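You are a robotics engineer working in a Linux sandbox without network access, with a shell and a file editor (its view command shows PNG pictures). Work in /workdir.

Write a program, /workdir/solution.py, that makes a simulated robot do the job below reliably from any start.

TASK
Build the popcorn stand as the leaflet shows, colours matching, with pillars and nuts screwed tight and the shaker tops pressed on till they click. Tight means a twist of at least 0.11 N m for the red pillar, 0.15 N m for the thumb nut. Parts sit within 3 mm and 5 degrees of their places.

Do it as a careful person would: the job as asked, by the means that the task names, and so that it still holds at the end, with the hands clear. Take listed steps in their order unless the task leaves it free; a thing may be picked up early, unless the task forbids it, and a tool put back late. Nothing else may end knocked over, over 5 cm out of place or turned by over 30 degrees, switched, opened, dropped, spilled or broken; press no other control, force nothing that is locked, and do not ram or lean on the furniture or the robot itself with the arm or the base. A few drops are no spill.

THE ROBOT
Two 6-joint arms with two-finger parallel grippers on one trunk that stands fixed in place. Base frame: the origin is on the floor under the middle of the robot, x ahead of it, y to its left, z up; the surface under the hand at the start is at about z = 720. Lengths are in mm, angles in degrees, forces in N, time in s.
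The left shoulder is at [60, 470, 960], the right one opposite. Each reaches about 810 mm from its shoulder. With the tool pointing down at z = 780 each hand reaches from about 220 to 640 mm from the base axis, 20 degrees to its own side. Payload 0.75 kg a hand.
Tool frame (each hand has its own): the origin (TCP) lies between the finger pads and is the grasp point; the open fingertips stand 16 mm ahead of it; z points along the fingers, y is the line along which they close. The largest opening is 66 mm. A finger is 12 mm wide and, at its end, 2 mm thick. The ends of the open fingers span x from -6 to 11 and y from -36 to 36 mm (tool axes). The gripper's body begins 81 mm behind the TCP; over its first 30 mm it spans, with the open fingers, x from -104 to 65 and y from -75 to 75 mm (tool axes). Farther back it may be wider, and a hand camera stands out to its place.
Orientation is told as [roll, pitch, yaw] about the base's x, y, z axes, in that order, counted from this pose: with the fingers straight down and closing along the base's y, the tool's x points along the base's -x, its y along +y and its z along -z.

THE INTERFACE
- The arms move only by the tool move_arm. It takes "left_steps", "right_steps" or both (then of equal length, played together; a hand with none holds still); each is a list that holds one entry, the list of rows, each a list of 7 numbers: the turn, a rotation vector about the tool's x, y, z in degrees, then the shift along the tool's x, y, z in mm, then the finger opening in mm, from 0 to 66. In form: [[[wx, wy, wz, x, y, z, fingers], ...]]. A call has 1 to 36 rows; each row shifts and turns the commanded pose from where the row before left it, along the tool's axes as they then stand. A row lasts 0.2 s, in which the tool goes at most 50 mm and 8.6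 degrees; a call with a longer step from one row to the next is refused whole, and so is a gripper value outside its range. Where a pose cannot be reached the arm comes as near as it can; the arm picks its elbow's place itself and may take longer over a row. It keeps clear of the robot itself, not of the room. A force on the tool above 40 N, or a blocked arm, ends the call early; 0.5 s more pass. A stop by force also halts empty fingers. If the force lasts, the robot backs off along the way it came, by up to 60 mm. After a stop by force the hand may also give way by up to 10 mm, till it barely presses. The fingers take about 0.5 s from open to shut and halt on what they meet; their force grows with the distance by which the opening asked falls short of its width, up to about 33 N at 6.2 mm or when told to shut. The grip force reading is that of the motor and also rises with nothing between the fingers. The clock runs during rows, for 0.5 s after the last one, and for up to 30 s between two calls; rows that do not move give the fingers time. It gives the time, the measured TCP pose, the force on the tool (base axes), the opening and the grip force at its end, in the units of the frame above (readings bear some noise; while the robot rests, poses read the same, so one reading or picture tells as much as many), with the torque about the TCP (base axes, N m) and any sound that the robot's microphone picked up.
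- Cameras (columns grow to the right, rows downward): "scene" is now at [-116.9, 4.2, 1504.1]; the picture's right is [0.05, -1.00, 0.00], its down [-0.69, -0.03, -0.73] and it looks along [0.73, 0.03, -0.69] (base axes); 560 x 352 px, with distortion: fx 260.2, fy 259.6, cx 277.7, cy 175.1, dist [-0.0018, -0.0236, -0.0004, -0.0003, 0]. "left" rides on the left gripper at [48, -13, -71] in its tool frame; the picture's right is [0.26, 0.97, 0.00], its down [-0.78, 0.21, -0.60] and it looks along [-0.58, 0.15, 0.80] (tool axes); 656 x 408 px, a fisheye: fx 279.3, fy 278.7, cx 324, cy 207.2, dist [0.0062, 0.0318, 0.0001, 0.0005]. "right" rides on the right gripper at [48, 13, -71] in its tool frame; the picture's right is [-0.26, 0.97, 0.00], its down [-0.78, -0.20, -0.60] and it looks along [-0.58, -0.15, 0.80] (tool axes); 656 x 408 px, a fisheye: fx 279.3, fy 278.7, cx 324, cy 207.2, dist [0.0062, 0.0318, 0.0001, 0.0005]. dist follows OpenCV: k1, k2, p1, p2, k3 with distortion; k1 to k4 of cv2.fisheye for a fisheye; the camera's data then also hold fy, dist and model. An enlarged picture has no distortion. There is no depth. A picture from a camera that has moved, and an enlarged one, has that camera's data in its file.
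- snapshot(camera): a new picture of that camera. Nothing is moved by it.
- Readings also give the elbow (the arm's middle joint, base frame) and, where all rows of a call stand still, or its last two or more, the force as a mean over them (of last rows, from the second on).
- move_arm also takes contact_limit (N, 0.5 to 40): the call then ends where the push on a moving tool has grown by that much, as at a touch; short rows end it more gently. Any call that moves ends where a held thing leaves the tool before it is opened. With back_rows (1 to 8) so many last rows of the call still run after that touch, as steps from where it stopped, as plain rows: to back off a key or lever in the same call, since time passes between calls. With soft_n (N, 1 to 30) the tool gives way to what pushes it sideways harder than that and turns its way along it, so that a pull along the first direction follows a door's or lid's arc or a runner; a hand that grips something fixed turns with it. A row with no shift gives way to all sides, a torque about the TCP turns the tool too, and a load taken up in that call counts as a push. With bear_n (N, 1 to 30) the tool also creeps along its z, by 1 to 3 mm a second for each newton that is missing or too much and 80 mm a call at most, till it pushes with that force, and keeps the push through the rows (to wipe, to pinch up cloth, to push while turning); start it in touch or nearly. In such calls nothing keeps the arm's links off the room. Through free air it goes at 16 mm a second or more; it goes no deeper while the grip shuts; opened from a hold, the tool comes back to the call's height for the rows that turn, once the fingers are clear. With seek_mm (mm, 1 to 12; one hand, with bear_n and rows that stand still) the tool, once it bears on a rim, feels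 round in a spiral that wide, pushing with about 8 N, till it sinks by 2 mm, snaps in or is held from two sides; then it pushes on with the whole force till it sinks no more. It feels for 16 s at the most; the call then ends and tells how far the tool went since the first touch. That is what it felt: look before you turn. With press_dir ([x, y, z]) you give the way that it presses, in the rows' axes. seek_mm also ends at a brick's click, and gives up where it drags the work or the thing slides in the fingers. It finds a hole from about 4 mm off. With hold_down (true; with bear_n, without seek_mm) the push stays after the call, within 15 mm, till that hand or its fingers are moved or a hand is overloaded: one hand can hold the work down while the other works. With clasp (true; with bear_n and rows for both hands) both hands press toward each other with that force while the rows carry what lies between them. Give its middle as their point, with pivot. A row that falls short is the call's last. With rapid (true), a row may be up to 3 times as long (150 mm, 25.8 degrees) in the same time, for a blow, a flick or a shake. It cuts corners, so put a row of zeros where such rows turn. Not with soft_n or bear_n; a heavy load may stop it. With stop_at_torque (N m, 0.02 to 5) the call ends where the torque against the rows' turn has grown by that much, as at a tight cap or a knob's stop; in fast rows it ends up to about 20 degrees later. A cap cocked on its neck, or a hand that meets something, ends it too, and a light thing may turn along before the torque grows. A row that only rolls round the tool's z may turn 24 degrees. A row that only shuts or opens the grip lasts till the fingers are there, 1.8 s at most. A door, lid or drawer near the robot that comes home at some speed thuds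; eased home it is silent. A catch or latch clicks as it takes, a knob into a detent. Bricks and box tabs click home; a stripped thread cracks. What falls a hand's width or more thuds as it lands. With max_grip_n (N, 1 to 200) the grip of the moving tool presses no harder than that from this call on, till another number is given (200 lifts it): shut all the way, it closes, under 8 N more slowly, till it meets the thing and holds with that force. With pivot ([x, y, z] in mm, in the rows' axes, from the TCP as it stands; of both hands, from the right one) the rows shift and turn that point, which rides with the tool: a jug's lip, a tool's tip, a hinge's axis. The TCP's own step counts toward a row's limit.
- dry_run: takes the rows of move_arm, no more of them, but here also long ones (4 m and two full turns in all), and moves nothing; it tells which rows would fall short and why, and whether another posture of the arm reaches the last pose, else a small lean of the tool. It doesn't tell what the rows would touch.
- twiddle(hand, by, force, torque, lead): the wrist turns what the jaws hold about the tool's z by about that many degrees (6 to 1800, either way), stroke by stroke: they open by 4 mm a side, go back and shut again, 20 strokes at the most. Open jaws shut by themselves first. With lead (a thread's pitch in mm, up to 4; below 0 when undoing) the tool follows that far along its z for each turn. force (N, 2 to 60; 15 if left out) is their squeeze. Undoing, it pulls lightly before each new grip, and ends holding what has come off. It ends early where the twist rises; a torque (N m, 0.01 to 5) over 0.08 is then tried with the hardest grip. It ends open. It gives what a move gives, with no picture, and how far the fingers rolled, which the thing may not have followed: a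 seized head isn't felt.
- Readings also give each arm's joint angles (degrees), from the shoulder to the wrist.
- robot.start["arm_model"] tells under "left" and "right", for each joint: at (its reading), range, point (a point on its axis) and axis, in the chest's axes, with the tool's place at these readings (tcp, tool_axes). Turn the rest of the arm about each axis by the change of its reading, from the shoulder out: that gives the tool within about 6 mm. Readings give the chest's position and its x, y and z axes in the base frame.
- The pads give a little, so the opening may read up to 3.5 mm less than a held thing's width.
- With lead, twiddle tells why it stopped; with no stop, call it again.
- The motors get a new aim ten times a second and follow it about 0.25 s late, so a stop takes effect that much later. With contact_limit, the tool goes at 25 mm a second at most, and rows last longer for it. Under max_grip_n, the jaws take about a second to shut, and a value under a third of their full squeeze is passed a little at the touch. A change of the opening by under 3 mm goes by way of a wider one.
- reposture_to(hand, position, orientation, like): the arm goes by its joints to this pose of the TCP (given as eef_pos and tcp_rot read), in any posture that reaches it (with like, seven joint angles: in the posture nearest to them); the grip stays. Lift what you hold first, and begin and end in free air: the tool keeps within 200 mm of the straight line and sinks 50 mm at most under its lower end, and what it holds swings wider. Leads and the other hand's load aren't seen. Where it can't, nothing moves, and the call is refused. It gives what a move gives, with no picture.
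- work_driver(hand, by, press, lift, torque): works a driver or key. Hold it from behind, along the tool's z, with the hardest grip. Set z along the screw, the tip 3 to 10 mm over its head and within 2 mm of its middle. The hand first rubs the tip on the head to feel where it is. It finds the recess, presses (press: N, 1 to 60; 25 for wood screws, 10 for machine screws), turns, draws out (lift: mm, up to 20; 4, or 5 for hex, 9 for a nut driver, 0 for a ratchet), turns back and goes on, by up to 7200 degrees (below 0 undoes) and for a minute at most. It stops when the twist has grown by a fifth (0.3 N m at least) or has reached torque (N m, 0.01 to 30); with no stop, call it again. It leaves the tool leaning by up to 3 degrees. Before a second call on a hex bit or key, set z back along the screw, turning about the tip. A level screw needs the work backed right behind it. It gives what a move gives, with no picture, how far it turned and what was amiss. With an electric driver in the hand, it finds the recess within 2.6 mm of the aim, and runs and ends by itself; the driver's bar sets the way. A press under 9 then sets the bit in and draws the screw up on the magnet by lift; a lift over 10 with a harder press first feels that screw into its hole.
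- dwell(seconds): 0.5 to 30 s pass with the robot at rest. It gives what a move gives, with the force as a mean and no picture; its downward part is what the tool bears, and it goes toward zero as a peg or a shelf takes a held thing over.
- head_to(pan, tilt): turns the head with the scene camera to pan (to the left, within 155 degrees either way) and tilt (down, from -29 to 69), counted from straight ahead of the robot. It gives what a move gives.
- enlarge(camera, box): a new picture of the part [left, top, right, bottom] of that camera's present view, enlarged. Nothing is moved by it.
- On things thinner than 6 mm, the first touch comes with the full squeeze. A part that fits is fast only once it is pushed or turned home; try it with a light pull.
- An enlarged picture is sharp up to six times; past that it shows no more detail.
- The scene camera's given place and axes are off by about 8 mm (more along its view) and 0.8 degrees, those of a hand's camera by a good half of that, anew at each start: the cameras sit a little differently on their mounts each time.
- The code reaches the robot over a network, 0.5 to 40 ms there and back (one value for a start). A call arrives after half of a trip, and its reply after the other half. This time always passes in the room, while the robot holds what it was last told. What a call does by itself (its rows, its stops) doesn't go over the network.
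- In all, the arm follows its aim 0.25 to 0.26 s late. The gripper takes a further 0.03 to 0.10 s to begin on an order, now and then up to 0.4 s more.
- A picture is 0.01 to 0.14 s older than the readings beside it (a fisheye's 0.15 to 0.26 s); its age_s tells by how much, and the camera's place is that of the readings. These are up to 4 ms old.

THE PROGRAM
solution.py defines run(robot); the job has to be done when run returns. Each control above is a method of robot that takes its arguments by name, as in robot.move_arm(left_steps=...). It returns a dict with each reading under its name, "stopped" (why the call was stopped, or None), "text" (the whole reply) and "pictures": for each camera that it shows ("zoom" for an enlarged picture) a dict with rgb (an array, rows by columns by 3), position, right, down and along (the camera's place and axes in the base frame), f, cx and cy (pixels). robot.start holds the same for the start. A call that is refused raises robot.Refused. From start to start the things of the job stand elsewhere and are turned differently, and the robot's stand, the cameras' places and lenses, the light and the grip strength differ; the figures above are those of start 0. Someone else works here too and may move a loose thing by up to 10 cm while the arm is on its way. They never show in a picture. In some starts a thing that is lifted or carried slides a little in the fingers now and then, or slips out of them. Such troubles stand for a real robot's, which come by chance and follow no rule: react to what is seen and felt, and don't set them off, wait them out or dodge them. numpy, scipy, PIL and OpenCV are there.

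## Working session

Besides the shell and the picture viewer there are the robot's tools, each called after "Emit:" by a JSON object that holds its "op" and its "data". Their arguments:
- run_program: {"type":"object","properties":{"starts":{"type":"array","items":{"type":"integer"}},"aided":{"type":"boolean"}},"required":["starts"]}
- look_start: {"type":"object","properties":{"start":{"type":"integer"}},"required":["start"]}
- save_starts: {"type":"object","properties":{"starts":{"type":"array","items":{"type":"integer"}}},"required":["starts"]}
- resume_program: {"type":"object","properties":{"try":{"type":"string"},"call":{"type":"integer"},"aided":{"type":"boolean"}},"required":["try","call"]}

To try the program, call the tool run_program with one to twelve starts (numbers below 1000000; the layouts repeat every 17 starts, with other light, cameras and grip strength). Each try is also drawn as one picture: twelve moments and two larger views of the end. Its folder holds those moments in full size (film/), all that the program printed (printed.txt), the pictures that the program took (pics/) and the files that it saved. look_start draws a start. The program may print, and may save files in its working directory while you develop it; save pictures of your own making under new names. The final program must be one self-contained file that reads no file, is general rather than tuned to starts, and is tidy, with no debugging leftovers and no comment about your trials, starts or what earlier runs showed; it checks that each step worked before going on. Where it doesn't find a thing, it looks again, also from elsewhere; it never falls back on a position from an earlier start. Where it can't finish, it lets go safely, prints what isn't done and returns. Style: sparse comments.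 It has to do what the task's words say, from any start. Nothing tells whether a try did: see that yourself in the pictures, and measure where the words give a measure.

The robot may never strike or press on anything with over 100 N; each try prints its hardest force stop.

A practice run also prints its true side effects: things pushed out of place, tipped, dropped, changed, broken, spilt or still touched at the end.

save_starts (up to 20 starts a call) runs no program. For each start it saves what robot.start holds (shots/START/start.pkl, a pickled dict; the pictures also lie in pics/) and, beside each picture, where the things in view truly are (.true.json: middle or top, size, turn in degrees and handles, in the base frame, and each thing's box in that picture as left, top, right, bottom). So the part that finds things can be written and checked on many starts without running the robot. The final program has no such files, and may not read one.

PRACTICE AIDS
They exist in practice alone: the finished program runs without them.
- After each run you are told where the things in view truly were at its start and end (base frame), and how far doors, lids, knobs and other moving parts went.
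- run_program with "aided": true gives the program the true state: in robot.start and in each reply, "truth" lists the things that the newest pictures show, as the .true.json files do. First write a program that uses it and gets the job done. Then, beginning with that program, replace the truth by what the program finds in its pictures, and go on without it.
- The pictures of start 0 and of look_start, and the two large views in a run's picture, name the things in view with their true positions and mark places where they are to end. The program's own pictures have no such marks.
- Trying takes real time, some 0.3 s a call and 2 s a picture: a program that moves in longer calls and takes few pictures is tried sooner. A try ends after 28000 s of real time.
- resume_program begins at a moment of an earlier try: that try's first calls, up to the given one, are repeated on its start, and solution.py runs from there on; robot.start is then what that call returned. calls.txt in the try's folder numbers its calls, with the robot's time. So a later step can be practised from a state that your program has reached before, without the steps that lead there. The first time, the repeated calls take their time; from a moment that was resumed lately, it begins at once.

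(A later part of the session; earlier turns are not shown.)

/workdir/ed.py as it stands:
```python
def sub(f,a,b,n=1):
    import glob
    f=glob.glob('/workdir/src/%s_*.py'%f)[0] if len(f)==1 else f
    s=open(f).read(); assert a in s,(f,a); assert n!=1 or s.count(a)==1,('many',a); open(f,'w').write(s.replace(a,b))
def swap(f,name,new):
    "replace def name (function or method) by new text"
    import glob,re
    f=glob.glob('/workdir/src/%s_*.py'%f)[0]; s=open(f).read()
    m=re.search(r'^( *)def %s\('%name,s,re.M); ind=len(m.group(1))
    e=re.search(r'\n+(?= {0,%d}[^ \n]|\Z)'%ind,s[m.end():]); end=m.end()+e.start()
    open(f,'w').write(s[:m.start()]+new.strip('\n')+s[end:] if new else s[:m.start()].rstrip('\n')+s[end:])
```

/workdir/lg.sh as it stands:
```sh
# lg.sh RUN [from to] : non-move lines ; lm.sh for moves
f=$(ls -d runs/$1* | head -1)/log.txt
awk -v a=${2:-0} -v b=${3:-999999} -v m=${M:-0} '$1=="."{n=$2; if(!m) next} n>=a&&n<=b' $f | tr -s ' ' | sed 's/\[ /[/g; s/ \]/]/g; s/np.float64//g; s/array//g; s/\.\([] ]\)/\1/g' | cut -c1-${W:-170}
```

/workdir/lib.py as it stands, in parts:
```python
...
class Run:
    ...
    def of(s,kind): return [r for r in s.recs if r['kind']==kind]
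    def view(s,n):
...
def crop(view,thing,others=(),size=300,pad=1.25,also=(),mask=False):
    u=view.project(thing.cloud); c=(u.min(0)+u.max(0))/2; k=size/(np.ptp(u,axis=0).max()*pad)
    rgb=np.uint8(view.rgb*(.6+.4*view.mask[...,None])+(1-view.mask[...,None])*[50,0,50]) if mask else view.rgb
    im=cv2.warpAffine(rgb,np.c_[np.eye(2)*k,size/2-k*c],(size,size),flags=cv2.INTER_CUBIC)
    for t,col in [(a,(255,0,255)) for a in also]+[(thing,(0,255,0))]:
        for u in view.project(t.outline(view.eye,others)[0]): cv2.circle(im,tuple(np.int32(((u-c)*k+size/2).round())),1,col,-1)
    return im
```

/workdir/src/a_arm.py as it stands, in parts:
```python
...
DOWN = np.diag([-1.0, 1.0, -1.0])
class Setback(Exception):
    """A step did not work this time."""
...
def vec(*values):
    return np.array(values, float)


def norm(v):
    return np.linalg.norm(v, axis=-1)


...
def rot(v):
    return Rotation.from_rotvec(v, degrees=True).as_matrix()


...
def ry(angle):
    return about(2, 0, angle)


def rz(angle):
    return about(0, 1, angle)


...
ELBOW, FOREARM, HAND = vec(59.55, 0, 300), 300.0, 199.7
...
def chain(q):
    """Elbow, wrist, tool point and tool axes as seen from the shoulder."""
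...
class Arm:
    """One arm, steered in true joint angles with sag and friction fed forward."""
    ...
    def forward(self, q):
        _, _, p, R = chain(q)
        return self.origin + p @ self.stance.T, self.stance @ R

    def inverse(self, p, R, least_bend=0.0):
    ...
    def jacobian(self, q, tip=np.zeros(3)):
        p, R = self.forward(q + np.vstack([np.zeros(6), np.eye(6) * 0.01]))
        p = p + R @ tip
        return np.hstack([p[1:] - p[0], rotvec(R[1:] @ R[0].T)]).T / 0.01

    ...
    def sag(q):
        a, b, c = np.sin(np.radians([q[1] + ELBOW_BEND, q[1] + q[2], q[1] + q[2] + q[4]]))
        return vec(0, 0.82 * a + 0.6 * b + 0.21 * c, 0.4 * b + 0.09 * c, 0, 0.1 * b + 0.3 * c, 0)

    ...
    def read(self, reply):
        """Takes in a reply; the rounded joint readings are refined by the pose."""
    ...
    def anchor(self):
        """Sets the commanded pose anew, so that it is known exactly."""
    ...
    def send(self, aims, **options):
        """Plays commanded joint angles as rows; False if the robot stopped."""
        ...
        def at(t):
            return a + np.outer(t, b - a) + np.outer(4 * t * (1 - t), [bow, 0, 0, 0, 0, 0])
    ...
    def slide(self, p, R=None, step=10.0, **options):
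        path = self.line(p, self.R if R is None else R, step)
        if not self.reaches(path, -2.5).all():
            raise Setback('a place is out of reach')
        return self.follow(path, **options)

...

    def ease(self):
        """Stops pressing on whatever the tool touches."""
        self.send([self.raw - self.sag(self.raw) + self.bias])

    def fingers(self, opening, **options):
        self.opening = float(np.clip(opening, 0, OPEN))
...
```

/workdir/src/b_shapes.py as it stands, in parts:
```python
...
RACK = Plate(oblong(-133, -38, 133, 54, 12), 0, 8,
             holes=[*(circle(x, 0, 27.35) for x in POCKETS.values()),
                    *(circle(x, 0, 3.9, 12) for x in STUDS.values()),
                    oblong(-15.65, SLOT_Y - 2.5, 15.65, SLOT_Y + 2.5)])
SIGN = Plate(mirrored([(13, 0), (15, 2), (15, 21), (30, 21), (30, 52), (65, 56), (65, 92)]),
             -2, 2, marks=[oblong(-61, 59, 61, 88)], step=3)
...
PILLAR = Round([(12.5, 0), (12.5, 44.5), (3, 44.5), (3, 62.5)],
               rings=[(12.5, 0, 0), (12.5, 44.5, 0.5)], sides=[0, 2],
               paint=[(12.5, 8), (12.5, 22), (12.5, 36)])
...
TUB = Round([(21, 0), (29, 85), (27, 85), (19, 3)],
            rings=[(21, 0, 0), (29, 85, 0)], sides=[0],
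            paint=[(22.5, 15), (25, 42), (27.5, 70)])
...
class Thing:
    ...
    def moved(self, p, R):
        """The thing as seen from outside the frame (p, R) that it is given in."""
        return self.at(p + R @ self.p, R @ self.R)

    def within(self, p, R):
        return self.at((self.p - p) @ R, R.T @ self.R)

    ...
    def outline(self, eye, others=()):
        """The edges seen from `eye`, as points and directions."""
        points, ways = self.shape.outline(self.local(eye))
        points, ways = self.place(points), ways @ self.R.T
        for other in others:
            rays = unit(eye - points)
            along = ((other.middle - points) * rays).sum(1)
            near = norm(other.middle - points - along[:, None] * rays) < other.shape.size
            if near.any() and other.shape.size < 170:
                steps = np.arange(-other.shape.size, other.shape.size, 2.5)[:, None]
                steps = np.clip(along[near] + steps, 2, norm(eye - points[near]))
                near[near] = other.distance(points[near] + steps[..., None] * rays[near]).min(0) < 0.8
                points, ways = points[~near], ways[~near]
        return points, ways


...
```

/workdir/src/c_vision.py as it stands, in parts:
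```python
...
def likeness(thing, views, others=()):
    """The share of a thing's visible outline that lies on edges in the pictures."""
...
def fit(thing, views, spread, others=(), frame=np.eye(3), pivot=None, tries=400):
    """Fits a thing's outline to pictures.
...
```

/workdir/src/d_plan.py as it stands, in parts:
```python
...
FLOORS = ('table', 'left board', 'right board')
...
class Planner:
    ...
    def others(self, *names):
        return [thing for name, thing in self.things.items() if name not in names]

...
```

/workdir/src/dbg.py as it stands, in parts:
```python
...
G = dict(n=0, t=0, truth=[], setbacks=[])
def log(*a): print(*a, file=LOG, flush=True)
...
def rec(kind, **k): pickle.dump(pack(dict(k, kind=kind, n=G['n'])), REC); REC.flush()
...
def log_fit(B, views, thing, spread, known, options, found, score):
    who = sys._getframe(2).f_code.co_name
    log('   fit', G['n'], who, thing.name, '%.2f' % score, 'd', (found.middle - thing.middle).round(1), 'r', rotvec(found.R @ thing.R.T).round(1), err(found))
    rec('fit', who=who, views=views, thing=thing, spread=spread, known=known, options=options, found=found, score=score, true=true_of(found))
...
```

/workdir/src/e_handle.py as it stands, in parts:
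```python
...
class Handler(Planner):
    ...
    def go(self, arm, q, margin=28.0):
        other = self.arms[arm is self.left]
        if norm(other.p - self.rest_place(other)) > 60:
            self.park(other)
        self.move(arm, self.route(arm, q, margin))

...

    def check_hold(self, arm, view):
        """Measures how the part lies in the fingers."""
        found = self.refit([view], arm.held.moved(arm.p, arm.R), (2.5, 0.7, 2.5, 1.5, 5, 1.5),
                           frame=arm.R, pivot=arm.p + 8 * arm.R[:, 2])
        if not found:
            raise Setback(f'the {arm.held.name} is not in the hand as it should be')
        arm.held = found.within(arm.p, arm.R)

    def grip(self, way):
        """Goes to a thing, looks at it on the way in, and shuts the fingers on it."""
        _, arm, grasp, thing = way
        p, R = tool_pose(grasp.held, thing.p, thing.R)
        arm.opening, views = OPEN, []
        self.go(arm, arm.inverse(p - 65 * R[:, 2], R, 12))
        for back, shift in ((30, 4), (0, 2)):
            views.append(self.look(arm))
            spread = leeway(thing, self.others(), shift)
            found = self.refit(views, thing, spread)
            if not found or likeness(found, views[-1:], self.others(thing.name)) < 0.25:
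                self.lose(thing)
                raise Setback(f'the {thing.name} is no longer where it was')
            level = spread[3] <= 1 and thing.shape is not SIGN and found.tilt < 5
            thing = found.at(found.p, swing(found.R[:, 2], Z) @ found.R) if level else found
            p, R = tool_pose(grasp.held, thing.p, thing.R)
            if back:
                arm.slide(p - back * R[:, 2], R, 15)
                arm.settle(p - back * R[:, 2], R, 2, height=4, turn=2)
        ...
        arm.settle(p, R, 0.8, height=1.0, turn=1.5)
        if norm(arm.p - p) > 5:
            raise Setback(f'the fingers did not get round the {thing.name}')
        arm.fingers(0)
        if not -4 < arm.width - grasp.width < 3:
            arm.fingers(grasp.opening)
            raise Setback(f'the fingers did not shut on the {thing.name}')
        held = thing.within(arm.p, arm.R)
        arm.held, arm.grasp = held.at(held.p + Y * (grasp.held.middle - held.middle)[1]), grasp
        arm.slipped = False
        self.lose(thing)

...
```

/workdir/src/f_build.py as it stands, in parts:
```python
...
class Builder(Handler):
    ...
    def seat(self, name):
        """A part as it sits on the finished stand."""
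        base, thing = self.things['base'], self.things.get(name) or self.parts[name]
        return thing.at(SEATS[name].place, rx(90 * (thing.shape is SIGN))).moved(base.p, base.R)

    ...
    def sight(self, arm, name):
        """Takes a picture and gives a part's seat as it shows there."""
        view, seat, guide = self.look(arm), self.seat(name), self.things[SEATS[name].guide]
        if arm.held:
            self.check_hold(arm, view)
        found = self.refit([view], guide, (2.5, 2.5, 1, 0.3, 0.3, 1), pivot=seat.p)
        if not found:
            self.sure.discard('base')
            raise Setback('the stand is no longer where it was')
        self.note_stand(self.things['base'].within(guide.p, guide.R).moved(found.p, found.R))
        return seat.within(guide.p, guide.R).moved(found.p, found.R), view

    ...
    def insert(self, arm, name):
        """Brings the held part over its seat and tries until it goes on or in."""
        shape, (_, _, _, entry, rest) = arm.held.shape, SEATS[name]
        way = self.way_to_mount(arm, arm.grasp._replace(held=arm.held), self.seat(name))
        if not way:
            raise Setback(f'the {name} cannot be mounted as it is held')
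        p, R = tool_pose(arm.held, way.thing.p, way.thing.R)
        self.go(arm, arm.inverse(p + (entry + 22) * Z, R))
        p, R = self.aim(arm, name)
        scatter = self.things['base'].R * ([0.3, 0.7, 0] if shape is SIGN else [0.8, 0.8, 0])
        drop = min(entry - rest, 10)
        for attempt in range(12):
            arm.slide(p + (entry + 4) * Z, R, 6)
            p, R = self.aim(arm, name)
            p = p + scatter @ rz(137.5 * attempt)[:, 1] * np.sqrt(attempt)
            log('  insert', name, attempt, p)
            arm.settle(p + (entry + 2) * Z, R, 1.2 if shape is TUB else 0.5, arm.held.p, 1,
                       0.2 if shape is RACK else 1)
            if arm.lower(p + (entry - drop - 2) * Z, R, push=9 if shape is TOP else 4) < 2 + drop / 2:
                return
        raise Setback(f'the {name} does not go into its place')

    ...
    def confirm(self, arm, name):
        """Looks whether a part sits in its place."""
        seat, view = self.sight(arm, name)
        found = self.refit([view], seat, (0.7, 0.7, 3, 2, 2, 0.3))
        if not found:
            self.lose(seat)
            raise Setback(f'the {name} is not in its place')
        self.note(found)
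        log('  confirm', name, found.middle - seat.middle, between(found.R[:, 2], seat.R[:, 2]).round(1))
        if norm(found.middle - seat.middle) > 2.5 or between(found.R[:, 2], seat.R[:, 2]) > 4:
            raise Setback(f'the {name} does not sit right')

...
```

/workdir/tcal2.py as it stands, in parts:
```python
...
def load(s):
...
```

View /workdir/v/a.png

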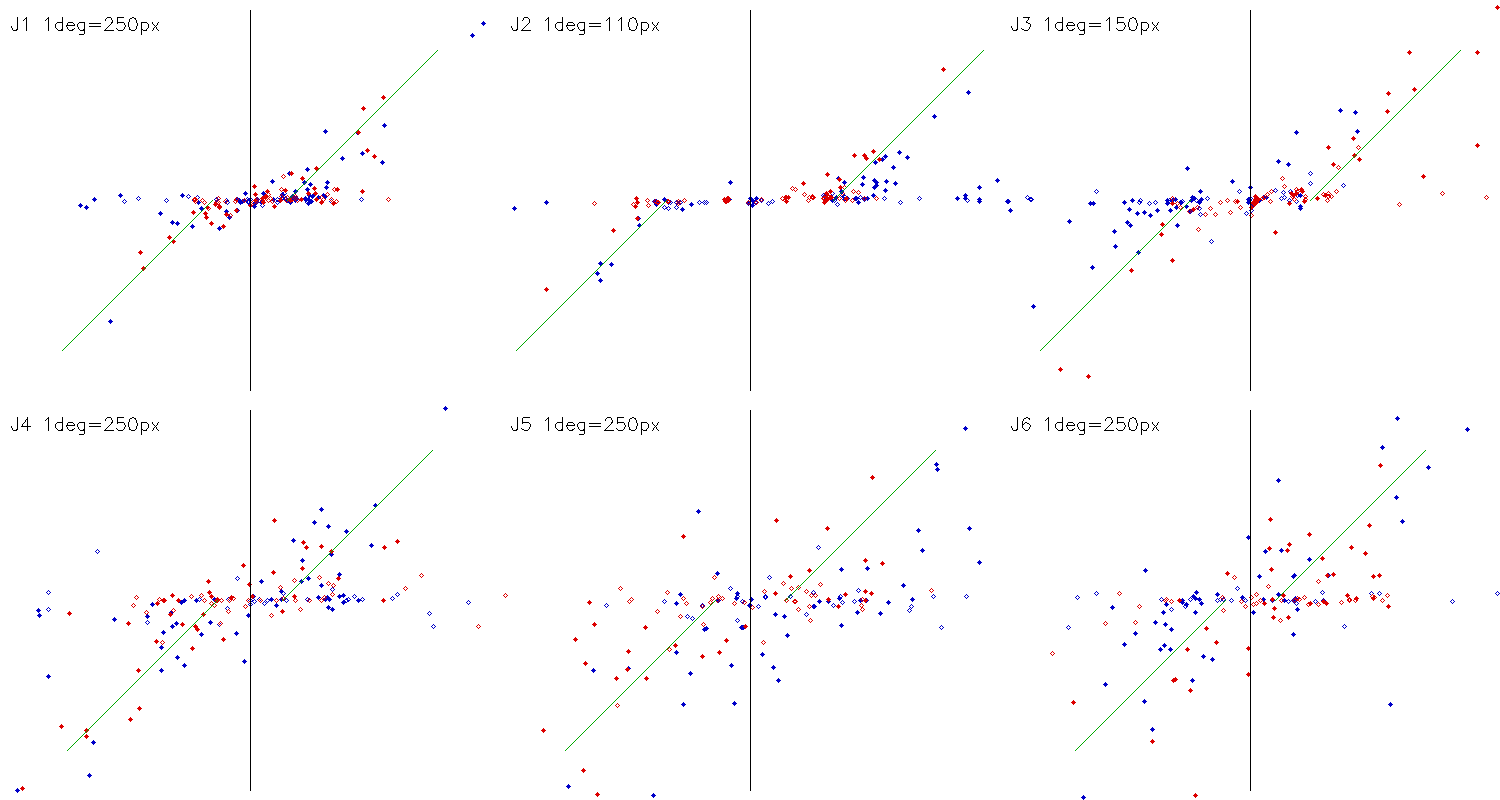

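```bash
cd /workdir && export OMP_NUM_THREADS=1 OPENBLAS_NUM_THREADS=1; python - <<'E'
from lib import *
R=Run('027'); M=[r for r in R.of('move') if r['side']=='left']
for a,b in zip(M,M[1:]):
    if 186<b['n']<222 or 236<b['n']<250:
        print(b['n'],b['who'][0][:6].ljust(6),'daim',(b['aim']-a['aim']).clip(-9,9),'draw',(b['raw']-a['raw']).clip(-9,9),'lag',(b['aim']+Arm.sag(b['raw'])-b['raw']))
E
```

```text
188 slide  daim [ 0.74  1.12  1.9   0.2  -3.65  0.42] draw [ 0.66  0.98  2.1   0.07 -3.63  0.53] lag [ 0.23  1.01  0.    0.13 -0.05  0.18]
189 look   daim [0. 0. 0. 0. 0. 0.] draw [-0.01  0.02  0.01  0.03  0.02 -0.01] lag [ 0.24  0.99 -0.01  0.11 -0.07  0.2 ]
191 settle daim [ 0.    0.15 -0.01  0.   -0.42 -0.02] draw [ 0.02  0.34 -0.02 -0.02 -0.28  0.01] lag [ 0.22  0.8   0.    0.13 -0.21  0.17]
192 settle daim [ 0.   -0.01 -0.01  0.   -0.08  0.  ] draw [ 0.    0.02 -0.    0.   -0.01 -0.  ] lag [ 0.22  0.77 -0.    0.13 -0.28  0.17]
193 settle daim [ 0.   -0.95 -0.01  0.   -0.02  0.  ] draw [ 0.01  0.01  0.    0.03 -0.21  0.09] lag [ 0.21 -0.19 -0.01  0.09 -0.08  0.08]
194 lower  daim [ 0.08  1.34 -0.11 -0.41 -0.3   0.16] draw [ 0.02  0.13  0.12 -0.05 -0.78  0.16] lag [ 0.27  1.02 -0.24 -0.26  0.39  0.08]
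195 lower  daim [-0.    0.28 -0.46  0.    0.08 -0.2 ] draw [ 0.01  0.3  -0.09 -0.26  0.13  0.02] lag [ 0.26  1.   -0.61  0.    0.34 -0.15]
196 lower  daim [-0.    0.28  0.39  0.26 -0.55 -0.01] draw [ 0.02  0.01 -0.01 -0.01 -0.06  0.01] lag [ 0.24  1.28 -0.21  0.27 -0.14 -0.17]
197 lower  daim [-0.11  0.29  0.47  0.   -0.   -0.  ] draw [ 0.01 -0.01  0.08 -0.03 -0.18  0.11] lag [ 0.12  1.58  0.17  0.3   0.04 -0.28]
198 slide  daim [-0.17 -2.94 -0.98 -0.01  1.4   0.03] draw [-0.04 -0.73 -0.06  0.06  0.71 -0.02] lag [-0.01 -0.63 -0.74  0.23  0.74 -0.24]
199 look   daim [0. 0. 0. 0. 0. 0.] draw [ 0.   -0.02 -0.01  0.    0.02  0.  ] lag [-0.01 -0.6  -0.72  0.23  0.72 -0.24]
201 settle daim [ 0.46 -0.01  1.33 -0.87 -0.99  0.83] draw [ 0.19 -0.09  0.59 -0.7  -0.42  0.73] lag [ 0.26 -0.52  0.01  0.06  0.15 -0.14]
202 settle daim [-0.01 -0.01 -0.01  0.32 -0.02 -0.25] draw [ 0.02 -0.04  0.09  0.27 -0.06 -0.52] lag [ 0.24 -0.49 -0.08  0.11  0.2   0.13]
203 lower  daim [ 0.07  1.72 -0.75 -0.47 -0.27  0.46] draw [ 0.07  0.09 -0.02 -0.28 -0.42  0.41] lag [ 0.24  1.15 -0.82 -0.07  0.35  0.17]
204 lower  daim [-0.22  0.28  0.04  0.12  0.2  -0.  ] draw [-0.03  0.39 -0.    0.08 -0.01 -0.14] lag [ 0.04  1.04 -0.78 -0.03  0.56  0.31]
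205 lower  daim [ 0.2   0.28  0.03 -0.12 -0.69 -0.  ] draw [-0.01  0.15 -0.09  0.    0.11  0.1 ] lag [ 0.25  1.18 -0.66 -0.14 -0.24  0.22]
206 lower  daim [ 0.02  0.29  0.83  0.   -0.11 -0.  ] draw [ 0.09  0.01  0.01 -0.2  -0.39  0.25] lag [ 0.18  1.45  0.17  0.05  0.05 -0.04]
207 slide  daim [-0.3  -2.83 -0.97  0.26  1.4  -0.19] draw [-0.11 -0.67 -0.17  0.29  1.29 -0.32] lag [-0.01 -0.72 -0.63  0.02  0.16  0.09]
208 look   daim [0. 0. 0. 0. 0. 0.] draw [-0.01 -0.02 -0.02 -0.    0.01 -0.  ] lag [ 0.   -0.7  -0.61  0.02  0.15  0.1 ]
210 settle daim [ 0.53  1.83 -0.01 -0.95 -0.85  0.77] draw [ 0.15  0.12 -0.07 -0.76 -0.89  0.68] lag [ 0.38  1.02 -0.54 -0.17  0.19  0.19]
211 settle daim [-0.07  0.11 -0.    0.48  0.33 -0.4 ] draw [ 0.05  0.04 -0.01 -0.03 -0.05  0.03] lag [ 0.26  1.08 -0.54  0.34  0.58 -0.25]
212 settle daim [ 0.    0.07 -0.   -0.03  0.08  0.03] draw [ 0.02  0.16 -0.02  0.01  0.    0.01] lag [ 0.24  0.99 -0.52  0.3   0.65 -0.22]
213 settle daim [ 0.    0.04 -0.01 -0.01  0.1   0.  ] draw [ 0.    0.14 -0.07  0.36  0.52 -0.05] lag [ 0.23  0.89 -0.46 -0.07  0.23 -0.17]
214 settle daim [ 0.   -0.01 -0.01 -0.34 -0.28  0.02] draw [-0.02  0.01 -0.02 -0.06  0.03 -0.24] lag [ 0.25  0.87 -0.45 -0.35 -0.07  0.09]
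215 settle daim [ 0.   -0.01 -0.01 -0.04 -0.05  0.1 ] draw [ 0.01  0.01 -0.02 -0.02 -0.   -0.04] lag [ 0.24  0.85 -0.44 -0.37 -0.12  0.23]
216 lower  daim [ 0.19  0.5  -0.46 -0.42 -0.05  0.43] draw [ 0.27  0.44 -0.31 -0.89 -0.11  0.88] lag [ 0.16  0.92 -0.58  0.1  -0.06 -0.22]
217 lower  daim [-0.3   0.28  0.83  0.26 -0.29 -0.2 ] draw [ 0.    0.1   0.14 -0.02 -0.52 -0.19] lag [-0.14  1.1   0.11  0.37  0.18 -0.22]
218 lower  daim [-0.    0.29  0.03 -0.   -0.06  0.  ] draw [-0.05 -0.02  0.07  0.03 -0.18 -0.08] lag [-0.09  1.41  0.07  0.34  0.29 -0.13]
219 lower  daim [-0.    0.29 -0.58 -0.    0.15  0.  ] draw [-0.01  0.03 -0.05  0.02  0.02  0.04] lag [-0.09  1.67 -0.45  0.32  0.42 -0.17]
220 slide  daim [ 0.   -2.92 -0.37  0.01  1.1  -0.02] draw [-0.07 -0.58 -0.15  0.18  1.16 -0.23] lag [-0.02 -0.67 -0.67  0.15  0.36  0.04]
221 look   daim [0. 0. 0. 0. 0. 0.] draw [-0.   -0.02 -0.02 -0.    0.01 -0.  ] lag [-0.01 -0.65 -0.65  0.15  0.35  0.04]
237 settle daim [-0.68  1.69 -2.4   1.93  3.   -0.48] draw [-0.49  0.76 -1.68  1.97  2.51 -1.32] lag [-0.07  0.91 -0.92 -0.02  0.85  0.25]
238 settle daim [-0.13  0.29 -0.52  0.    0.81 -0.66] draw [-0.01  0.37 -0.71 -0.24  0.88  0.12] lag [-0.19  0.84 -0.74  0.22  0.76 -0.54]
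239 settle daim [ 0.1   0.02 -0.   -0.51  0.1   0.12] draw [-0.04  0.16 -0.35 -0.23  0.69 -0.41] lag [-0.05  0.7  -0.39 -0.06  0.18 -0.01]
240 settle daim [ 0.   -0.01  0.58  0.37 -0.08 -0.26] draw [ 0.    0.02  0.26  0.   -0.27 -0.  ] lag [-0.05  0.68 -0.07  0.3   0.36 -0.27]
241 finger daim [0. 0. 0. 0. 0. 0.] draw [ 0.1  -0.03  0.03  0.11 -0.05  0.02] lag [-0.15  0.71 -0.1   0.19  0.41 -0.29]
242 roll   daim [ 0.    0.08  0.02  0.   -0.1   9.  ] draw [-0.14  0.07  0.05  0.02  0.03  9.  ] lag [-0.01  0.72 -0.14  0.17  0.28  0.24]
243 ease   daim [ 0.07 -0.7  -0.24 -0.08  0.1  -0.33] draw [-0.03 -0.    0.01  0.07  0.    0.01] lag [ 0.09  0.02 -0.39  0.02  0.38 -0.1 ]
244 finger daim [0. 0. 0. 0. 0. 0.] draw [ 0.02  0.   -0.01 -0.05 -0.09  0.07] lag [ 0.07  0.02 -0.38  0.07  0.47 -0.17]
245 roll   daim [-0. -0.  0.  0.  0. -9.] draw [-0.02 -0.01 -0.02 -0.14  0.27 -9.  ] lag [ 0.09  0.03 -0.36  0.21  0.2  -0.43]
246 settle daim [ 0.   -0.01 -0.01  0.23 -0.1   0.09] draw [ 0.   -0.    0.01 -0.   -0.06 -0.1 ] lag [ 0.09  0.03 -0.38  0.43  0.16 -0.24]
247 settle daim [ 0.   -0.01 -0.01  0.07 -0.05 -0.07] draw [ 0.07 -0.05 -0.    0.38 -0.32 -0.12] lag [ 0.02  0.07 -0.39  0.12  0.44 -0.2 ]
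248 settle daim [ 0.    0.77 -0.01 -0.47  0.31  0.23] draw [-0.01  0.08 -0.07 -0.19  0.54  0.1 ] lag [ 0.03  0.76 -0.32 -0.16  0.2  -0.06]
249 settle daim [ 0.   -0.01 -0.01 -0.03 -0.23 -0.21] draw [ 0.   -0.01  0.   -0.14 -0.11 -0.01] lag [ 0.03  0.75 -0.33 -0.06  0.08 -0.26]
```

```bash
cd /workdir && cat > /tmp/test.py <<'E'
def test(B):
    A=B.left; B.go(A,A.inverse(vec(340,85,850),DOWN))
    def row(tag,*rows):
        r0=A.raw; rep=B.robot.move_arm(left_steps=[[list(map(float,r))+[66] for r in rows]]); A.read(rep)
        tau=A.jacobian(A.q).T@np.r_[A.force*0.0573,A.torque]
        log('X',tag,'d',A.raw-r0,'tau',tau); rec('x',tag=tag,rows=rows,raw=A.raw,force=A.force,torque=A.torque)
    row('0',[0]*6)
    for i,s in((2,.1),(3,.2),(5,.2),(1,.1)):
        for k in range(14): row(i,np.eye(6)[i]*s)
    for i,s in((3,5),(5,-5),(1,3)):
        row('step',np.eye(6)[i]*s); row('zero',*[[0]*6]*3)
        for k in range(3): row('wig',[0,0,3,0,0,0],[0,0,-3,0,0,0])
    raise KeyboardInterrupt
E
python build.py dev "from=027:left pillar" test=/tmp/test.py
```

```text
resume at call 168
1875 lines
```

Emit:
{"op": "resume_program", "data": {"try": "027_start14", "call": 168, "aided": true}}

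```text
start 14: the program ran to its end; ended at 320 s after 74 calls; force stops 0; side effects: none; picture: runs/028_start14/film.png
truly, at the start (base frame, mm): popcorn stand base middle [557.0, -3.0, 736.0], turned -85.0 degrees; tub rack middle [558.0, 295.0, 749.0], turned -90.0 degrees; popcorn sign middle [658.0, 295.0, 775.0], turned -90.0 degrees; blue striped popcorn tub middle [789.0, -388.0, 763.0], turned -41.0 degrees; salt shaker middle [641.0, -285.0, 762.0], turned 178.0 degrees; yellow striped popcorn tub middle [632.0, -203.0, 772.0], turned 29.0 degrees; cheese shaker middle [581.0, -482.0, 753.0], turned -157.0 degrees; red striped popcorn tub middle [320.0, -306.0, 763.0], turned -126.0 degrees; chilli shaker middle [456.0, -209.0, 762.0], turned 2.0 degrees; red pillar middle [450.0, 479.0, 751.0], turned -1.0 degrees; thumb nut middle [395.0, 184.0, 730.0], turned -54.0 degrees; red pillar middle [363.0, 300.0, 751.0], turned 64.0 degrees; thumb nut middle [378.0, -37.0, 730.0], turned 7.0 degrees; blue shaker top middle [552.0, -411.0, 737.0], turned -33.0 degrees; yellow shaker top middle [463.0, -490.0, 728.0], turned -113.0 degrees; red shaker top middle [475.0, -313.0, 737.0], turned 103.0 degrees
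truly, at the end (base frame, mm): popcorn stand base middle [317.0, -37.0, 736.0], turned -90.0 degrees; tub rack middle [558.0, 295.0, 749.0], turned -90.0 degrees; popcorn sign middle [658.0, 295.0, 775.0], turned -90.0 degrees; blue striped popcorn tub middle [789.0, -388.0, 763.0], turned -41.0 degrees; salt shaker middle [641.0, -285.0, 762.0], turned 178.0 degrees; yellow striped popcorn tub middle [632.0, -203.0, 772.0], turned 29.0 degrees; cheese shaker middle [581.0, -482.0, 753.0], turned -157.0 degrees; red striped popcorn tub middle [320.0, -306.0, 763.0], turned -126.0 degrees; chilli shaker middle [456.0, -209.0, 762.0], turned 2.0 degrees; red pillar middle [450.0, 479.0, 751.0], turned -1.0 degrees; thumb nut middle [395.0, 184.0, 730.0], turned -54.0 degrees; red pillar middle [363.0, 300.0, 751.0], turned 64.0 degrees; thumb nut middle [383.0, -393.0, 730.0], turned 14.0 degrees; blue shaker top middle [552.0, -411.0, 737.0], turned -33.0 degrees; yellow shaker top middle [463.0, -490.0, 728.0], turned -113.0 degrees; red shaker top middle [475.0, -313.0, 737.0], turned 103.0 degrees
t 320.1 []
```

```bash
cd /workdir && grep "^X" runs/028*/log.txt | tr -s ' ' | sed 's/\[ /[/g; s/ \]/]/g; s/0\././g' | cut -c3-
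```

```text
0 d [-.03 .06 -.03 .15 -.09 -.2] tau [.61 .24 2.13 .14 1.62 -.04]
2 d [-.02 .33 -.47 -.05 -.01 .5] tau [. .35 2.4 .06 1.48 .04]
2 d [-. .01 -.11 -. .09 .] tau [-.46 .5 2.37 -.05 1.41 .06]
2 d [. .04 -.07 . .04 .] tau [.03 1.02 2.76 .12 1.48 .05]
2 d [-.01 . -.01 -. -. -.] tau [.61 .81 2.53 .27 1.42 .02]
2 d [-.01 -.01 -.02 . . .49] tau [-.18 .27 1.46 -. .92 .01]
2 d [.01 . -.01 . -. .] tau [.14 .26 1.25 .12 .76 .02]
2 d [-.01 . -.01 -. -. -.] tau [-.02 -.47 .41 .05 .63 .]
2 d [. . . . . .] tau [-.28 .13 .99 -.03 .77 .01]
2 d [.01 . -.01 -.05 -. .01] tau [-.84 .33 1.64 -.26 1.03 .01]
2 d [.01 -.01 .01 -.02 -.03 .41] tau [.15 .12 .87 .18 .61 .04]
2 d [-.01 .04 -.05 -. .02 -.] tau [-.37 -.7 .11 -.05 .41 .03]
2 d [-. -. . . -. .1] tau [-.41 .37 1.75 -.07 1.22 .02]
2 d [-.01 . -.01 -. -. -.] tau [.01 -.36 1.04 .04 .97 .]
2 d [.01 . -.01 . -. .] tau [.04 .06 .56 .07 .49 .01]
3 d [. .01 . -. -.01 -.] tau [-.11 -.23 .72 -.04 .73 -.01]
3 d [-.01 . -.01 -. -. -.] tau [.04 -.16 .57 .08 .55 .03]
3 d [. .03 -.02 . .01 -.] tau [-.01 -.25 .79 .06 .78 .01]
3 d [. . . . . .] tau [.12 -.29 .41 .09 .5 .01]
3 d [.01 .01 -.01 . -.01 .] tau [-.2 -.17 .82 .03 .77 .06]
3 d [. .01 . -. -.01 -.] tau [.03 -.2 .55 .11 .57 .04]
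3 d [.01 .01 .01 . -. .] tau [-.21 -.88 -1.41 .01 -.56 .05]
3 d [. .01 . -.03 .02 .01] tau [.15 -.48 -.77 .08 -.27 .01]
3 d [-.01 -. .01 -. . -.] tau [.39 -.27 -.13 .21 .11 .04]
3 d [. -. .03 . -.06 -.] tau [.37 -.28 -. .18 .18 .01]
3 d [-.03 -.03 .05 -.01 -.02 -.01] tau [.19 -.83 -1.27 .1 -.48 .03]
3 d [-.01 .01 . .01 -.01 -.01] tau [-.22 -1.02 -1.07 .03 -.28 .04]
3 d [.01 -.01 -.01 . . .] tau [.09 -.73 -1.08 .1 -.38 .02]
3 d [-.04 .01 . . -.01 -.07] tau [.09 -.53 -1.24 .14 -.56 .07]
5 d [-. . .02 -. -. -.] tau [.29 -.99 -1.41 .18 -.47 .02]
5 d [-.04 .03 .03 -.02 -.02 -.02] tau [-.03 -1.05 -1.66 .02 -.64 .02]
5 d [-.01 -.02 .04 -. -.03 -.] tau [-.07 -.53 -1.09 .01 -.46 .01]
5 d [-.02 .01 .01 .01 -. -.01] tau [-.28 -.17 -.67 . -.28 .06]
5 d [-.01 .02 -.01 .02 .02 -.01] tau [.15 -.47 -.66 .08 -.14 -.01]
5 d [-.01 -.01 .04 -. -.05 -.] tau [.3 -.61 -.76 .15 -.19 .02]
5 d [.01 -. .01 . . .] tau [-.13 -.89 -.7 . -.02 .05]
5 d [-.01 .01 .01 -. -. -.] tau [-.13 -.35 -.63 .01 -.17 .04]
5 d [. . . . . .] tau [-.04 -1.02 -1.05 .04 -.23 .03]
5 d [. .02 -.01 -.03 -.1 .01] tau [-.17 -.58 -.61 -.03 -.03 .01]
5 d [.01 -.03 .06 .01 -.14 -.] tau [-.17 -1.18 -1.54 -. -.51 .04]
5 d [-.01 .01 .01 -. -. -.] tau [-.16 -.81 -1.09 -.04 -.31 -.01]
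5 d [-. .01 .02 -. -.01 -.] tau [-.01 -1.15 -1.55 .02 -.54 -.01]
5 d [.01 .01 . -.04 -.01 .02] tau [-.12 -1.19 -1.09 -.01 -.15 .03]
1 d [-.01 .01 .01 -. -. -.] tau [.04 -.71 -.9 .06 -.22 .03]
1 d [-.01 -.02 .04 -. -.05 -.] tau [.06 -.98 -1.27 .08 -.37 .01]
1 d [. -.01 .04 . -.04 -.] tau [.14 -.81 -1.01 .13 -.24 .02]
1 d [-. . .02 -. -. -.] tau [.49 -.64 -.85 .25 -.23 .02]
1 d [-.01 .02 .02 -.31 .03 .22] tau [-.14 -. .68 .04 .45 .04]
1 d [.01 . -. -.05 .08 .17] tau [-.55 .05 1.13 -.28 .65 .]
1 d [.01 . -.01 . -. .] tau [.47 .26 1.26 .12 .71 -.03]
1 d [. .03 -.02 . .01 -.] tau [-.27 .07 1.02 -.13 .62 .]
1 d [.05 .09 -.13 -.2 .5 .33] tau [-.23 .72 2.16 -. 1.17 .01]
1 d [-.01 .04 -.07 -. .04 -.] tau [.28 .25 1.98 .17 1.24 .02]
1 d [.01 -. . .01 . .01] tau [.1 .65 1.69 .1 .83 .]
1 d [-.01 -.01 -.01 -. . -.] tau [-.18 .03 1.35 .01 .84 .04]
1 d [-. .01 -.03 -. .05 .] tau [.05 .09 1.34 .07 .79 -.01]
1 d [.19 .01 -.09 -.48 .19 .51] tau [.31 .85 2.71 .16 1.5 .]
step d [-.04 -.03 .24 -.01 -.06 -.12] tau [-.01 -1. -1.7 .07 -.69 .03]
zero d [-.02 . .01 -.01 -. -.01] tau [.46 -.37 -.68 .21 -.28 -.]
wig d [-.03 -. .03 -.18 .01 .13] tau [.12 -.82 -1.6 .14 -.74 .07]
wig d [.01 . .23 .08 -.28 -.42] tau [.3 -.99 -2.04 .05 -.93 -.]
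wig d [-. . -.02 -.1 .05 .52] tau [.55 .72 .67 .31 .06 .03]
step d [-.1 -.04 .05 .12 .25 -.72] tau [.08 .75 -.29 -.05 -.59 -.02]
zero d [-.01 -.01 -. -.01 .01 -.01] tau [-.06 .29 -.83 -.07 -.8 .]
wig d [.01 -.01 -.03 -. .38 .32] tau [.02 .45 -.96 -.02 -.74 -.01]
wig d [. -.01 -. -.03 -.02 .11] tau [.24 .64 .39 .17 -.02 .01]
wig d [-.04 -.01 -.02 -.05 .01 .09] tau [-.25 .35 -.51 -.01 -.45 .03]
step d [.55 .23 -1.79 -2.21 2.58 1.26] tau [-.18 .22 1.93 .11 1.3 .09]
zero d [.11 .05 -.07 -.11 .03 .12] tau [-.14 .46 2.4 .06 1.5 -.03]
wig d [.01 .02 -.01 -.03 .19 .22] tau [-.36 .19 2.35 -.06 1.52 .02]
wig d [.03 .28 -.42 -.06 .29 .03] tau [-.47 .73 2.57 -.07 1.47 .05]
wig d [.03 -. .01 . -.35 .06] tau [-.33 -.48 -.55 -.21 -.07 -.04]
```

```bash
cd /workdir
cat > /tmp/test.py <<'E'
def test(B):
    A=B.left; B.go(A,A.inverse(vec(340,85,850),DOWN)); A.anchor()
    def put(tag,d):
        r0=A.raw; A.aim=A.aim+d; _,_,p,R=chain(A.aim); t=G['t']; t0=time.time()
        like=np.insert(A.aim*[-1,1,1,-1,1,-1],2,0)
        A.read(B.robot.reposture_to(hand='left',position=(p+A.shoulder).tolist(),orientation=Rotation.from_matrix(R@DOWN).as_euler('xyz',degrees=True).tolist(),like=like.tolist()))
        log('X',tag,'d',A.raw-r0,'lag',A.aim+A.sag(A.raw)-A.raw,round(G['t']-t,1),round(time.time()-t0,1))
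    put('0',np.zeros(6))
    for i,s,n in((5,.1,7),(4,.1,7),(4,-.1,7),(3,.1,6),(2,.15,8),(0,.05,8)):
        for k in range(n): put(i,np.eye(6)[i]*s)
    raise KeyboardInterrupt
E
python build.py dev "from=027:left pillar" test=/tmp/test.py
```

```text
resume at call 168
1873 lines
```

Emit:
{"op": "resume_program", "data": {"try": "027_start14", "call": 168, "aided": true}}

```text
start 14: the program ran to its end; ended at 297 s after 47 calls; force stops 0; side effects: none; picture: runs/029_start14/film.png
truly, at the start (base frame, mm): popcorn stand base middle [557.0, -3.0, 736.0], turned -85.0 degrees; tub rack middle [558.0, 295.0, 749.0], turned -90.0 degrees; popcorn sign middle [658.0, 295.0, 775.0], turned -90.0 degrees; blue striped popcorn tub middle [789.0, -388.0, 763.0], turned -41.0 degrees; salt shaker middle [641.0, -285.0, 762.0], turned 178.0 degrees; yellow striped popcorn tub middle [632.0, -203.0, 772.0], turned 29.0 degrees; cheese shaker middle [581.0, -482.0, 753.0], turned -157.0 degrees; red striped popcorn tub middle [320.0, -306.0, 763.0], turned -126.0 degrees; chilli shaker middle [456.0, -209.0, 762.0], turned 2.0 degrees; red pillar middle [450.0, 479.0, 751.0], turned -1.0 degrees; thumb nut middle [395.0, 184.0, 730.0], turned -54.0 degrees; red pillar middle [363.0, 300.0, 751.0], turned 64.0 degrees; thumb nut middle [378.0, -37.0, 730.0], turned 7.0 degrees; blue shaker top middle [552.0, -411.0, 737.0], turned -33.0 degrees; yellow shaker top middle [463.0, -490.0, 728.0], turned -113.0 degrees; red shaker top middle [475.0, -313.0, 737.0], turned 103.0 degrees
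truly, at the end (base frame, mm): popcorn stand base middle [317.0, -37.0, 736.0], turned -90.0 degrees; tub rack middle [558.0, 295.0, 749.0], turned -90.0 degrees; popcorn sign middle [658.0, 295.0, 775.0], turned -90.0 degrees; blue striped popcorn tub middle [789.0, -388.0, 763.0], turned -41.0 degrees; salt shaker middle [641.0, -285.0, 762.0], turned 178.0 degrees; yellow striped popcorn tub middle [632.0, -203.0, 772.0], turned 29.0 degrees; cheese shaker middle [581.0, -482.0, 753.0], turned -157.0 degrees; red striped popcorn tub middle [320.0, -306.0, 763.0], turned -126.0 degrees; chilli shaker middle [456.0, -209.0, 762.0], turned 2.0 degrees; red pillar middle [450.0, 479.0, 751.0], turned -1.0 degrees; thumb nut middle [395.0, 184.0, 730.0], turned -54.0 degrees; red pillar middle [363.0, 300.0, 751.0], turned 64.0 degrees; thumb nut middle [383.0, -393.0, 730.0], turned 14.0 degrees; blue shaker top middle [552.0, -411.0, 737.0], turned -33.0 degrees; yellow shaker top middle [463.0, -490.0, 728.0], turned -113.0 degrees; red shaker top middle [475.0, -313.0, 737.0], turned 103.0 degrees
t 296.9 []
```

```bash
cd /workdir && grep "^X" runs/029*/log.txt | tr -s ' ' | sed 's/\[ /[/g; s/ \]/]/g; s/0\././g' | cut -c3-
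```

```text
0 d [-. . -.03 -. .06 .] lag [.01 -.01 .04 -.03 .01 .02] .7 .3
5 d [-. -.01 -. . .01 .] lag [.01 -. .04 -.03 . .12] .7 .3
5 d [.01 .01 -.05 . .03 .] lag [.01 -.02 .09 -.03 -.03 .21] .8 .3
5 d [-.01 . -.01 -. -. -.] lag [.01 -.02 .1 -.03 -.03 .31] .7 .3
5 d [-. -.01 -. . .01 .] lag [.01 -.01 .1 -.03 -.03 .41] .7 .4
5 d [.03 -.03 .01 .2 . .12] lag [-.02 .02 .09 -.23 -.03 .39] .8 .3
5 d [-.01 -. .01 -. . -.] lag [-.01 .02 .08 -.23 -.04 .49] .7 .3
5 d [. . . . . .] lag [-.01 .02 .08 -.23 -.04 .59] .7 .3
4 d [-. -. -.02 -.05 .17 .51] lag [-.01 .02 .1 -.18 -.11 .08] .8 .6
4 d [-. -.01 -. . .01 .] lag [-.01 .03 .1 -.18 -.01 .08] .7 .3
4 d [. . . . . .] lag [-.01 .03 .1 -.18 .09 .08] .7 .4
4 d [. . . . . .] lag [-.01 .03 .1 -.18 .19 .08] .8 .4
4 d [.02 . . -.03 .02 .02] lag [-.03 .03 .1 -.15 .26 .07] .7 .3
4 d [-.05 . .02 -.02 -. -.02] lag [.02 .03 .08 -.13 .36 .09] .8 .5
4 d [.01 -.02 .05 . -.03 .] lag [.02 .05 .03 -.13 .5 .09] .7 .4
4 d [-. -.01 .02 -. .01 -.] lag [.02 .05 .01 -.13 .39 .09] .7 .4
4 d [. . . . . .] lag [.02 .05 .01 -.13 .29 .09] .8 .4
4 d [-.01 -.01 .01 -. .01 -.] lag [.03 .07 .01 -.13 .18 .09] .7 .3
4 d [. .01 -.02 -.01 .11 .01] lag [.02 .05 .03 -.12 -.03 .08] .7 .3
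4 d [-.01 .02 -.05 -. .03 -.] lag [.03 .04 .08 -.12 -.16 .08] .8 .4
4 d [.02 -.04 .05 -.05 -.34 .01] lag [.01 .07 .03 -.07 .09 .07] .7 .4
4 d [. .01 . -. -.01 -.] lag [.01 .06 .03 -.07 -.01 .07] .7 .4
3 d [-. -.01 -. . .01 .] lag [.01 .07 .03 .03 -.01 .07] .8 .3
3 d [. . . . . .] lag [.01 .07 .03 .13 -.01 .07] .7 .4
3 d [. . . . . .] lag [.01 .07 .03 .23 -.01 .07] .7 .3
3 d [.01 .01 .02 .17 -. -.03] lag [-.01 .06 .01 .16 -.01 .1] .8 .3
3 d [. . . . . .] lag [-.01 .06 .01 .26 -.01 .1] .7 .3
3 d [-.01 -.01 . .19 .01 .3] lag [. .07 . .18 -.02 -.2] .7 .4
2 d [-.02 -.02 .01 .1 -.01 -.08] lag [.02 .09 .14 .08 -.01 -.12] .8 .6
2 d [.03 .01 .17 .01 -.09 .01] lag [-.01 .07 .12 .07 .09 -.13] .7 .3
2 d [-.01 -.03 .15 -.08 -.1 .06] lag [. .1 .12 .15 .19 -.19] .8 .3
2 d [.01 -.02 .05 . -.03 .] lag [-. .12 .22 .15 .22 -.19] .7 .3
2 d [. -. .06 -.01 .12 .] lag [-.01 .12 .31 .15 .1 -.2] .7 .3
2 d [.02 .01 .14 .03 -. .] lag [-.02 .11 .33 .12 .1 -.2] .8 .3
2 d [-.02 -.04 .34 -.02 .02 -.] lag [-.01 .14 .13 .15 .08 -.2] .7 .3
2 d [-. .01 .24 -. -.21 -.01] lag [-. .13 .04 .15 .29 -.19] .7 .4
0 d [-.02 -.01 .04 .07 -.01 -.02] lag [.06 .13 . .08 .29 -.17] .8 .4
0 d [.01 .02 .01 -.03 .01 .01] lag [.1 .12 -.01 .11 .28 -.18] .7 .3
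0 d [-. -.01 .02 -. .01 -.] lag [.16 .12 -.02 .11 .27 -.18] .7 .3
0 d [.01 -.03 .08 . -.08 .] lag [.2 .15 -.1 .11 .36 -.18] .8 .4
0 d [.17 .02 -.07 -.07 .21 .] lag [.08 .13 -.03 .18 .15 -.18] .7 .4
0 d [. . . . . .] lag [.13 .13 -.03 .18 .15 -.18] .7 .3
0 d [.14 .01 -. .02 -.01 .02] lag [.04 .12 -.03 .16 .16 -.2] .8 .3
0 d [. . . . . .] lag [.09 .12 -.03 .16 .16 -.2] .7 .3
```

```bash
cd /workdir && export OMP_NUM_THREADS=1 OPENBLAS_NUM_THREADS=1; cat > tik.py <<'E'
from lib import *
import re
def fkJ(q):
    R0=rz(q[0]);R1=R0@ry(q[1]);e=R1@ELBOW;R2=R1@ry(q[2]);w=e+R2[:,2]*300;R3=R2@rz(q[3]);R4=R3@ry(q[4]);R=R4@rz(q[5]);p=w+R[:,2]*HAND
    ax=np.array([Z,R0[:,1],R0[:,1],R2[:,2],R3[:,1],R[:,2]]);o=np.array([0*e,0*e,e,w,w,w]);return p,R,np.vstack([np.cross(ax,p-o).T/1000,ax.T])
def small(M): return vec(M[2,1]-M[1,2],M[0,2]-M[2,0],M[1,0]-M[0,1])/2
seqs=[]
R=Run('028');m=R.of('move')[-1];A=Arm(types.SimpleNamespace(start=pickle.load(open('runs/025_start46/d.pkl','rb'))['start']),'left');aim=m['aim'];S=[([aim],m['raw'])]
for r in R.of('x'):
    aims=[]
    for row in r['rows']:
        p,M=A.forward(aim);aim=A.inverse(p+M@vec(*row[3:]),M@rot(vec(*row[:3])));aims.append(aim)
    S.append((aims,r['raw']))
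seqs.append(S)
R=Run('027')
for side,a,b in(('left',188,232),('left',236,250)):
    seqs.append([([r['aim']],r['raw']) for r in R.of('move') if r['side']==side and a<=r['n']<=b])
def sim(tp,tr,lam,w,gain,ticks,F=vec(.15,.76,.3,.1,.1,.05)):
    E=[]
    for S in seqs:
        c=S[0][0][-1].copy();last=c.copy()
        for (aims,raw),(_,before) in zip(S[1:],S):
            q=before
            for aim in aims:
                if abs(aim-last).max()>10: c=c+aim-last;last=aim
                for t in range(1,ticks+1):
                    _,_,P,M=chain(last+(aim-last)*t/ticks)
                    for it in range(20):
                        p,Rr,J=fkJ(c);e=np.r_[(P-p)/1000,small(M@Rr.T)]
                        if norm(e[:3])<tp/1000 and norm(e[3:])<np.radians(tr): break
                        W=vec(1,1,1,w,w,w);J=J*W[:,None];c=c+gain*np.degrees(J.T@np.linalg.solve(J@J.T+lam**2*np.eye(6),e*W))
                    g=c+Arm.sag(raw);q=np.clip(q,g-F,g+F)
                last=aim
            E.append(raw-q)
    return np.array(E)
if __name__=='__main__':
    print('base',abs(sim(.01,.01,0,1,1,1)).mean(0).round(3)*100);out=[]
    for a in product((.5,1,2),(.3,.5,.573),(.02,.05,.1),(.15,.35,1),(1,),(1,2)):
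        e=abs(sim(*a)).clip(0,1).mean(0);out.append((e[2:].sum(),a,e))
    for o in sorted(out,key=lambda o:o[0])[:12]: print(o[1],o[2]*100)
E
time python tik.py
```

```text
pics 1 views 0
base [ 4.   9.6 14.   7.8 15.4 14.1]
(2, 0.3, 0.1, 0.35, 1, 1) [ 4.25  8.23  9.98  7.72 12.6  12.08]
(0.5, 0.3, 0.1, 0.15, 1, 1) [ 3.91  8.38 10.12  7.75 12.07 13.07]
(1, 0.5, 0.05, 0.15, 1, 1) [ 3.83  8.44 10.14  7.05 12.13 13.75]
(1, 0.3, 0.1, 0.35, 1, 1) [ 4.51  8.49 11.24  7.6  13.06 11.71]
(2, 0.3, 0.1, 1, 1, 1) [ 4.26  8.05 10.17  7.71 12.91 13.09]
(0.5, 0.5, 0.05, 0.15, 1, 1) [ 3.91  8.52 11.13  7.3  12.35 13.2 ]
(1, 0.3, 0.05, 0.15, 1, 1) [ 3.54  8.47 10.38  7.73 12.34 13.57]
(1, 0.3, 0.1, 0.35, 1, 2) [ 4.15  8.47 11.3   7.56 12.75 12.46]
(1, 0.3, 0.1, 0.15, 1, 1) [ 3.9   8.24 10.22  7.97 12.55 13.46]
(2, 0.3, 0.05, 0.35, 1, 1) [ 3.87  8.3  10.8   7.59 12.63 13.24]
(2, 0.5, 0.05, 0.15, 1, 1) [ 3.89  8.3   9.95  6.86 13.13 14.36]
(2, 0.3, 0.05, 0.15, 1, 1) [ 3.54  8.51 10.42  7.71 12.48 13.77]
real	0m12.505s
user	0m12.127s
sys	0m0.168s
```

```bash
cd /workdir
python - <<'E'
from ed import *
sub('b',"rings=[(12.5, 0, 0), (12.5, 44.5, 0.5)]","rings=[(12.5, 0, 0), (12.5, 44.5, 0.5), (2.6, 62.5, 0)]")
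sub('b',"np.clip(along[near] + steps, 2,","np.clip(along[near] + steps, 4,")
swap('a','ease','''
    def ease(self):
        """Stops pressing on whatever the tool touches, without turning back."""
        self.send([np.r_[(self.raw - self.sag(self.raw) + self.bias)[:5], self.aim[5]]])
''')
swap('e','check_hold','''
    def check_hold(self, arm, view):
        """Measures how the part lies in the fingers, allowing for a slide."""
        thing = arm.grasp.held.moved(arm.p, arm.R)
        rock = 2 if thing.shape in (RACK, TUB) else 0.4
        options = dict(frame=arm.R, pivot=arm.p + 8 * arm.R[:, 2])
        found, score = self.refit([view], thing, (1.2, 0.7, 1.2, rock, 1.5, rock), **options)
        if score < 0.8:
            slid, better = self.refit([view], thing, (3, 0.7, 5, rock, 15, rock), tries=600, **options)
            if better > score + 0.1:
                found, score = slid, better
                arm.grasp = arm.grasp._replace(held=found.within(arm.p, arm.R))
        if score < 0.35:
            raise Setback(f'the {thing.name} is not in the hand as it should be')
        arm.held = found.within(arm.p, arm.R)
''')
swap('e','refit','''
    def refit(self, views, thing, spread, tries=120, **options):
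        """Fits a thing anew where it is thought to be."""
        known = self.others(thing.name, *FLOORS)
        known += [arm.held.moved(arm.p, arm.R) for arm in self.arms
                  if arm.held and arm.held.name != thing.name]
        found, score = fit(thing, views, spread, known, tries=tries, **options)
        log_fit(self, views, thing, spread, known, dict(options, tries=tries), found, score)
        return found, score
''')
sub('e',"""            found = self.refit(views, thing, spread)
            if not found or likeness(found, views[-1:], self.others(thing.name)) < 0.25:""","""            found, _ = self.refit(views, thing, spread)
            if likeness(found, views[-1:], self.others(thing.name, *FLOORS)) < 0.3:""")
sub('e',"""        arm.held, arm.grasp = held.at(held.p + Y * (grasp.held.middle - held.middle)[1]), grasp
""","""        arm.held = grasp.held.at(grasp.held.p + (held.middle - grasp.held.middle) * [1, 0, 1])
        arm.grasp = grasp._replace(held=arm.held, width=arm.width)
""")
sub('f',"""        found = self.refit([view], guide, (2.5, 2.5, 1, 0.3, 0.3, 1), pivot=seat.p)
        if not found:""","""        found, score = self.refit([view], guide, (3, 3, 1, 0.3, 0.3, 1), 250, pivot=seat.p)
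        if score < 0.35:""")
sub('f',"""        found = self.refit([view], seat, (0.7, 0.7, 3, 2, 2, 0.3))
        if not found:""","""        found, score = self.refit([view], seat, (0.7, 0.7, 2, 2, 2, 0.3))
        if score < 0.35:""")
sub('f',"> 2.5 or between","> 4 or between")
sub('f',"([0.3, 0.7, 0] if shape is SIGN else [0.8, 0.8, 0])","([0.2, 0.5, 0] if shape is SIGN else [0.55, 0.55, 0])")
sub('f',"for attempt in range(12)","for attempt in range(20)")
E
python build.py dev "from=027:right pillar" most=4
```

```text
resume at call 311
1869 lines
```

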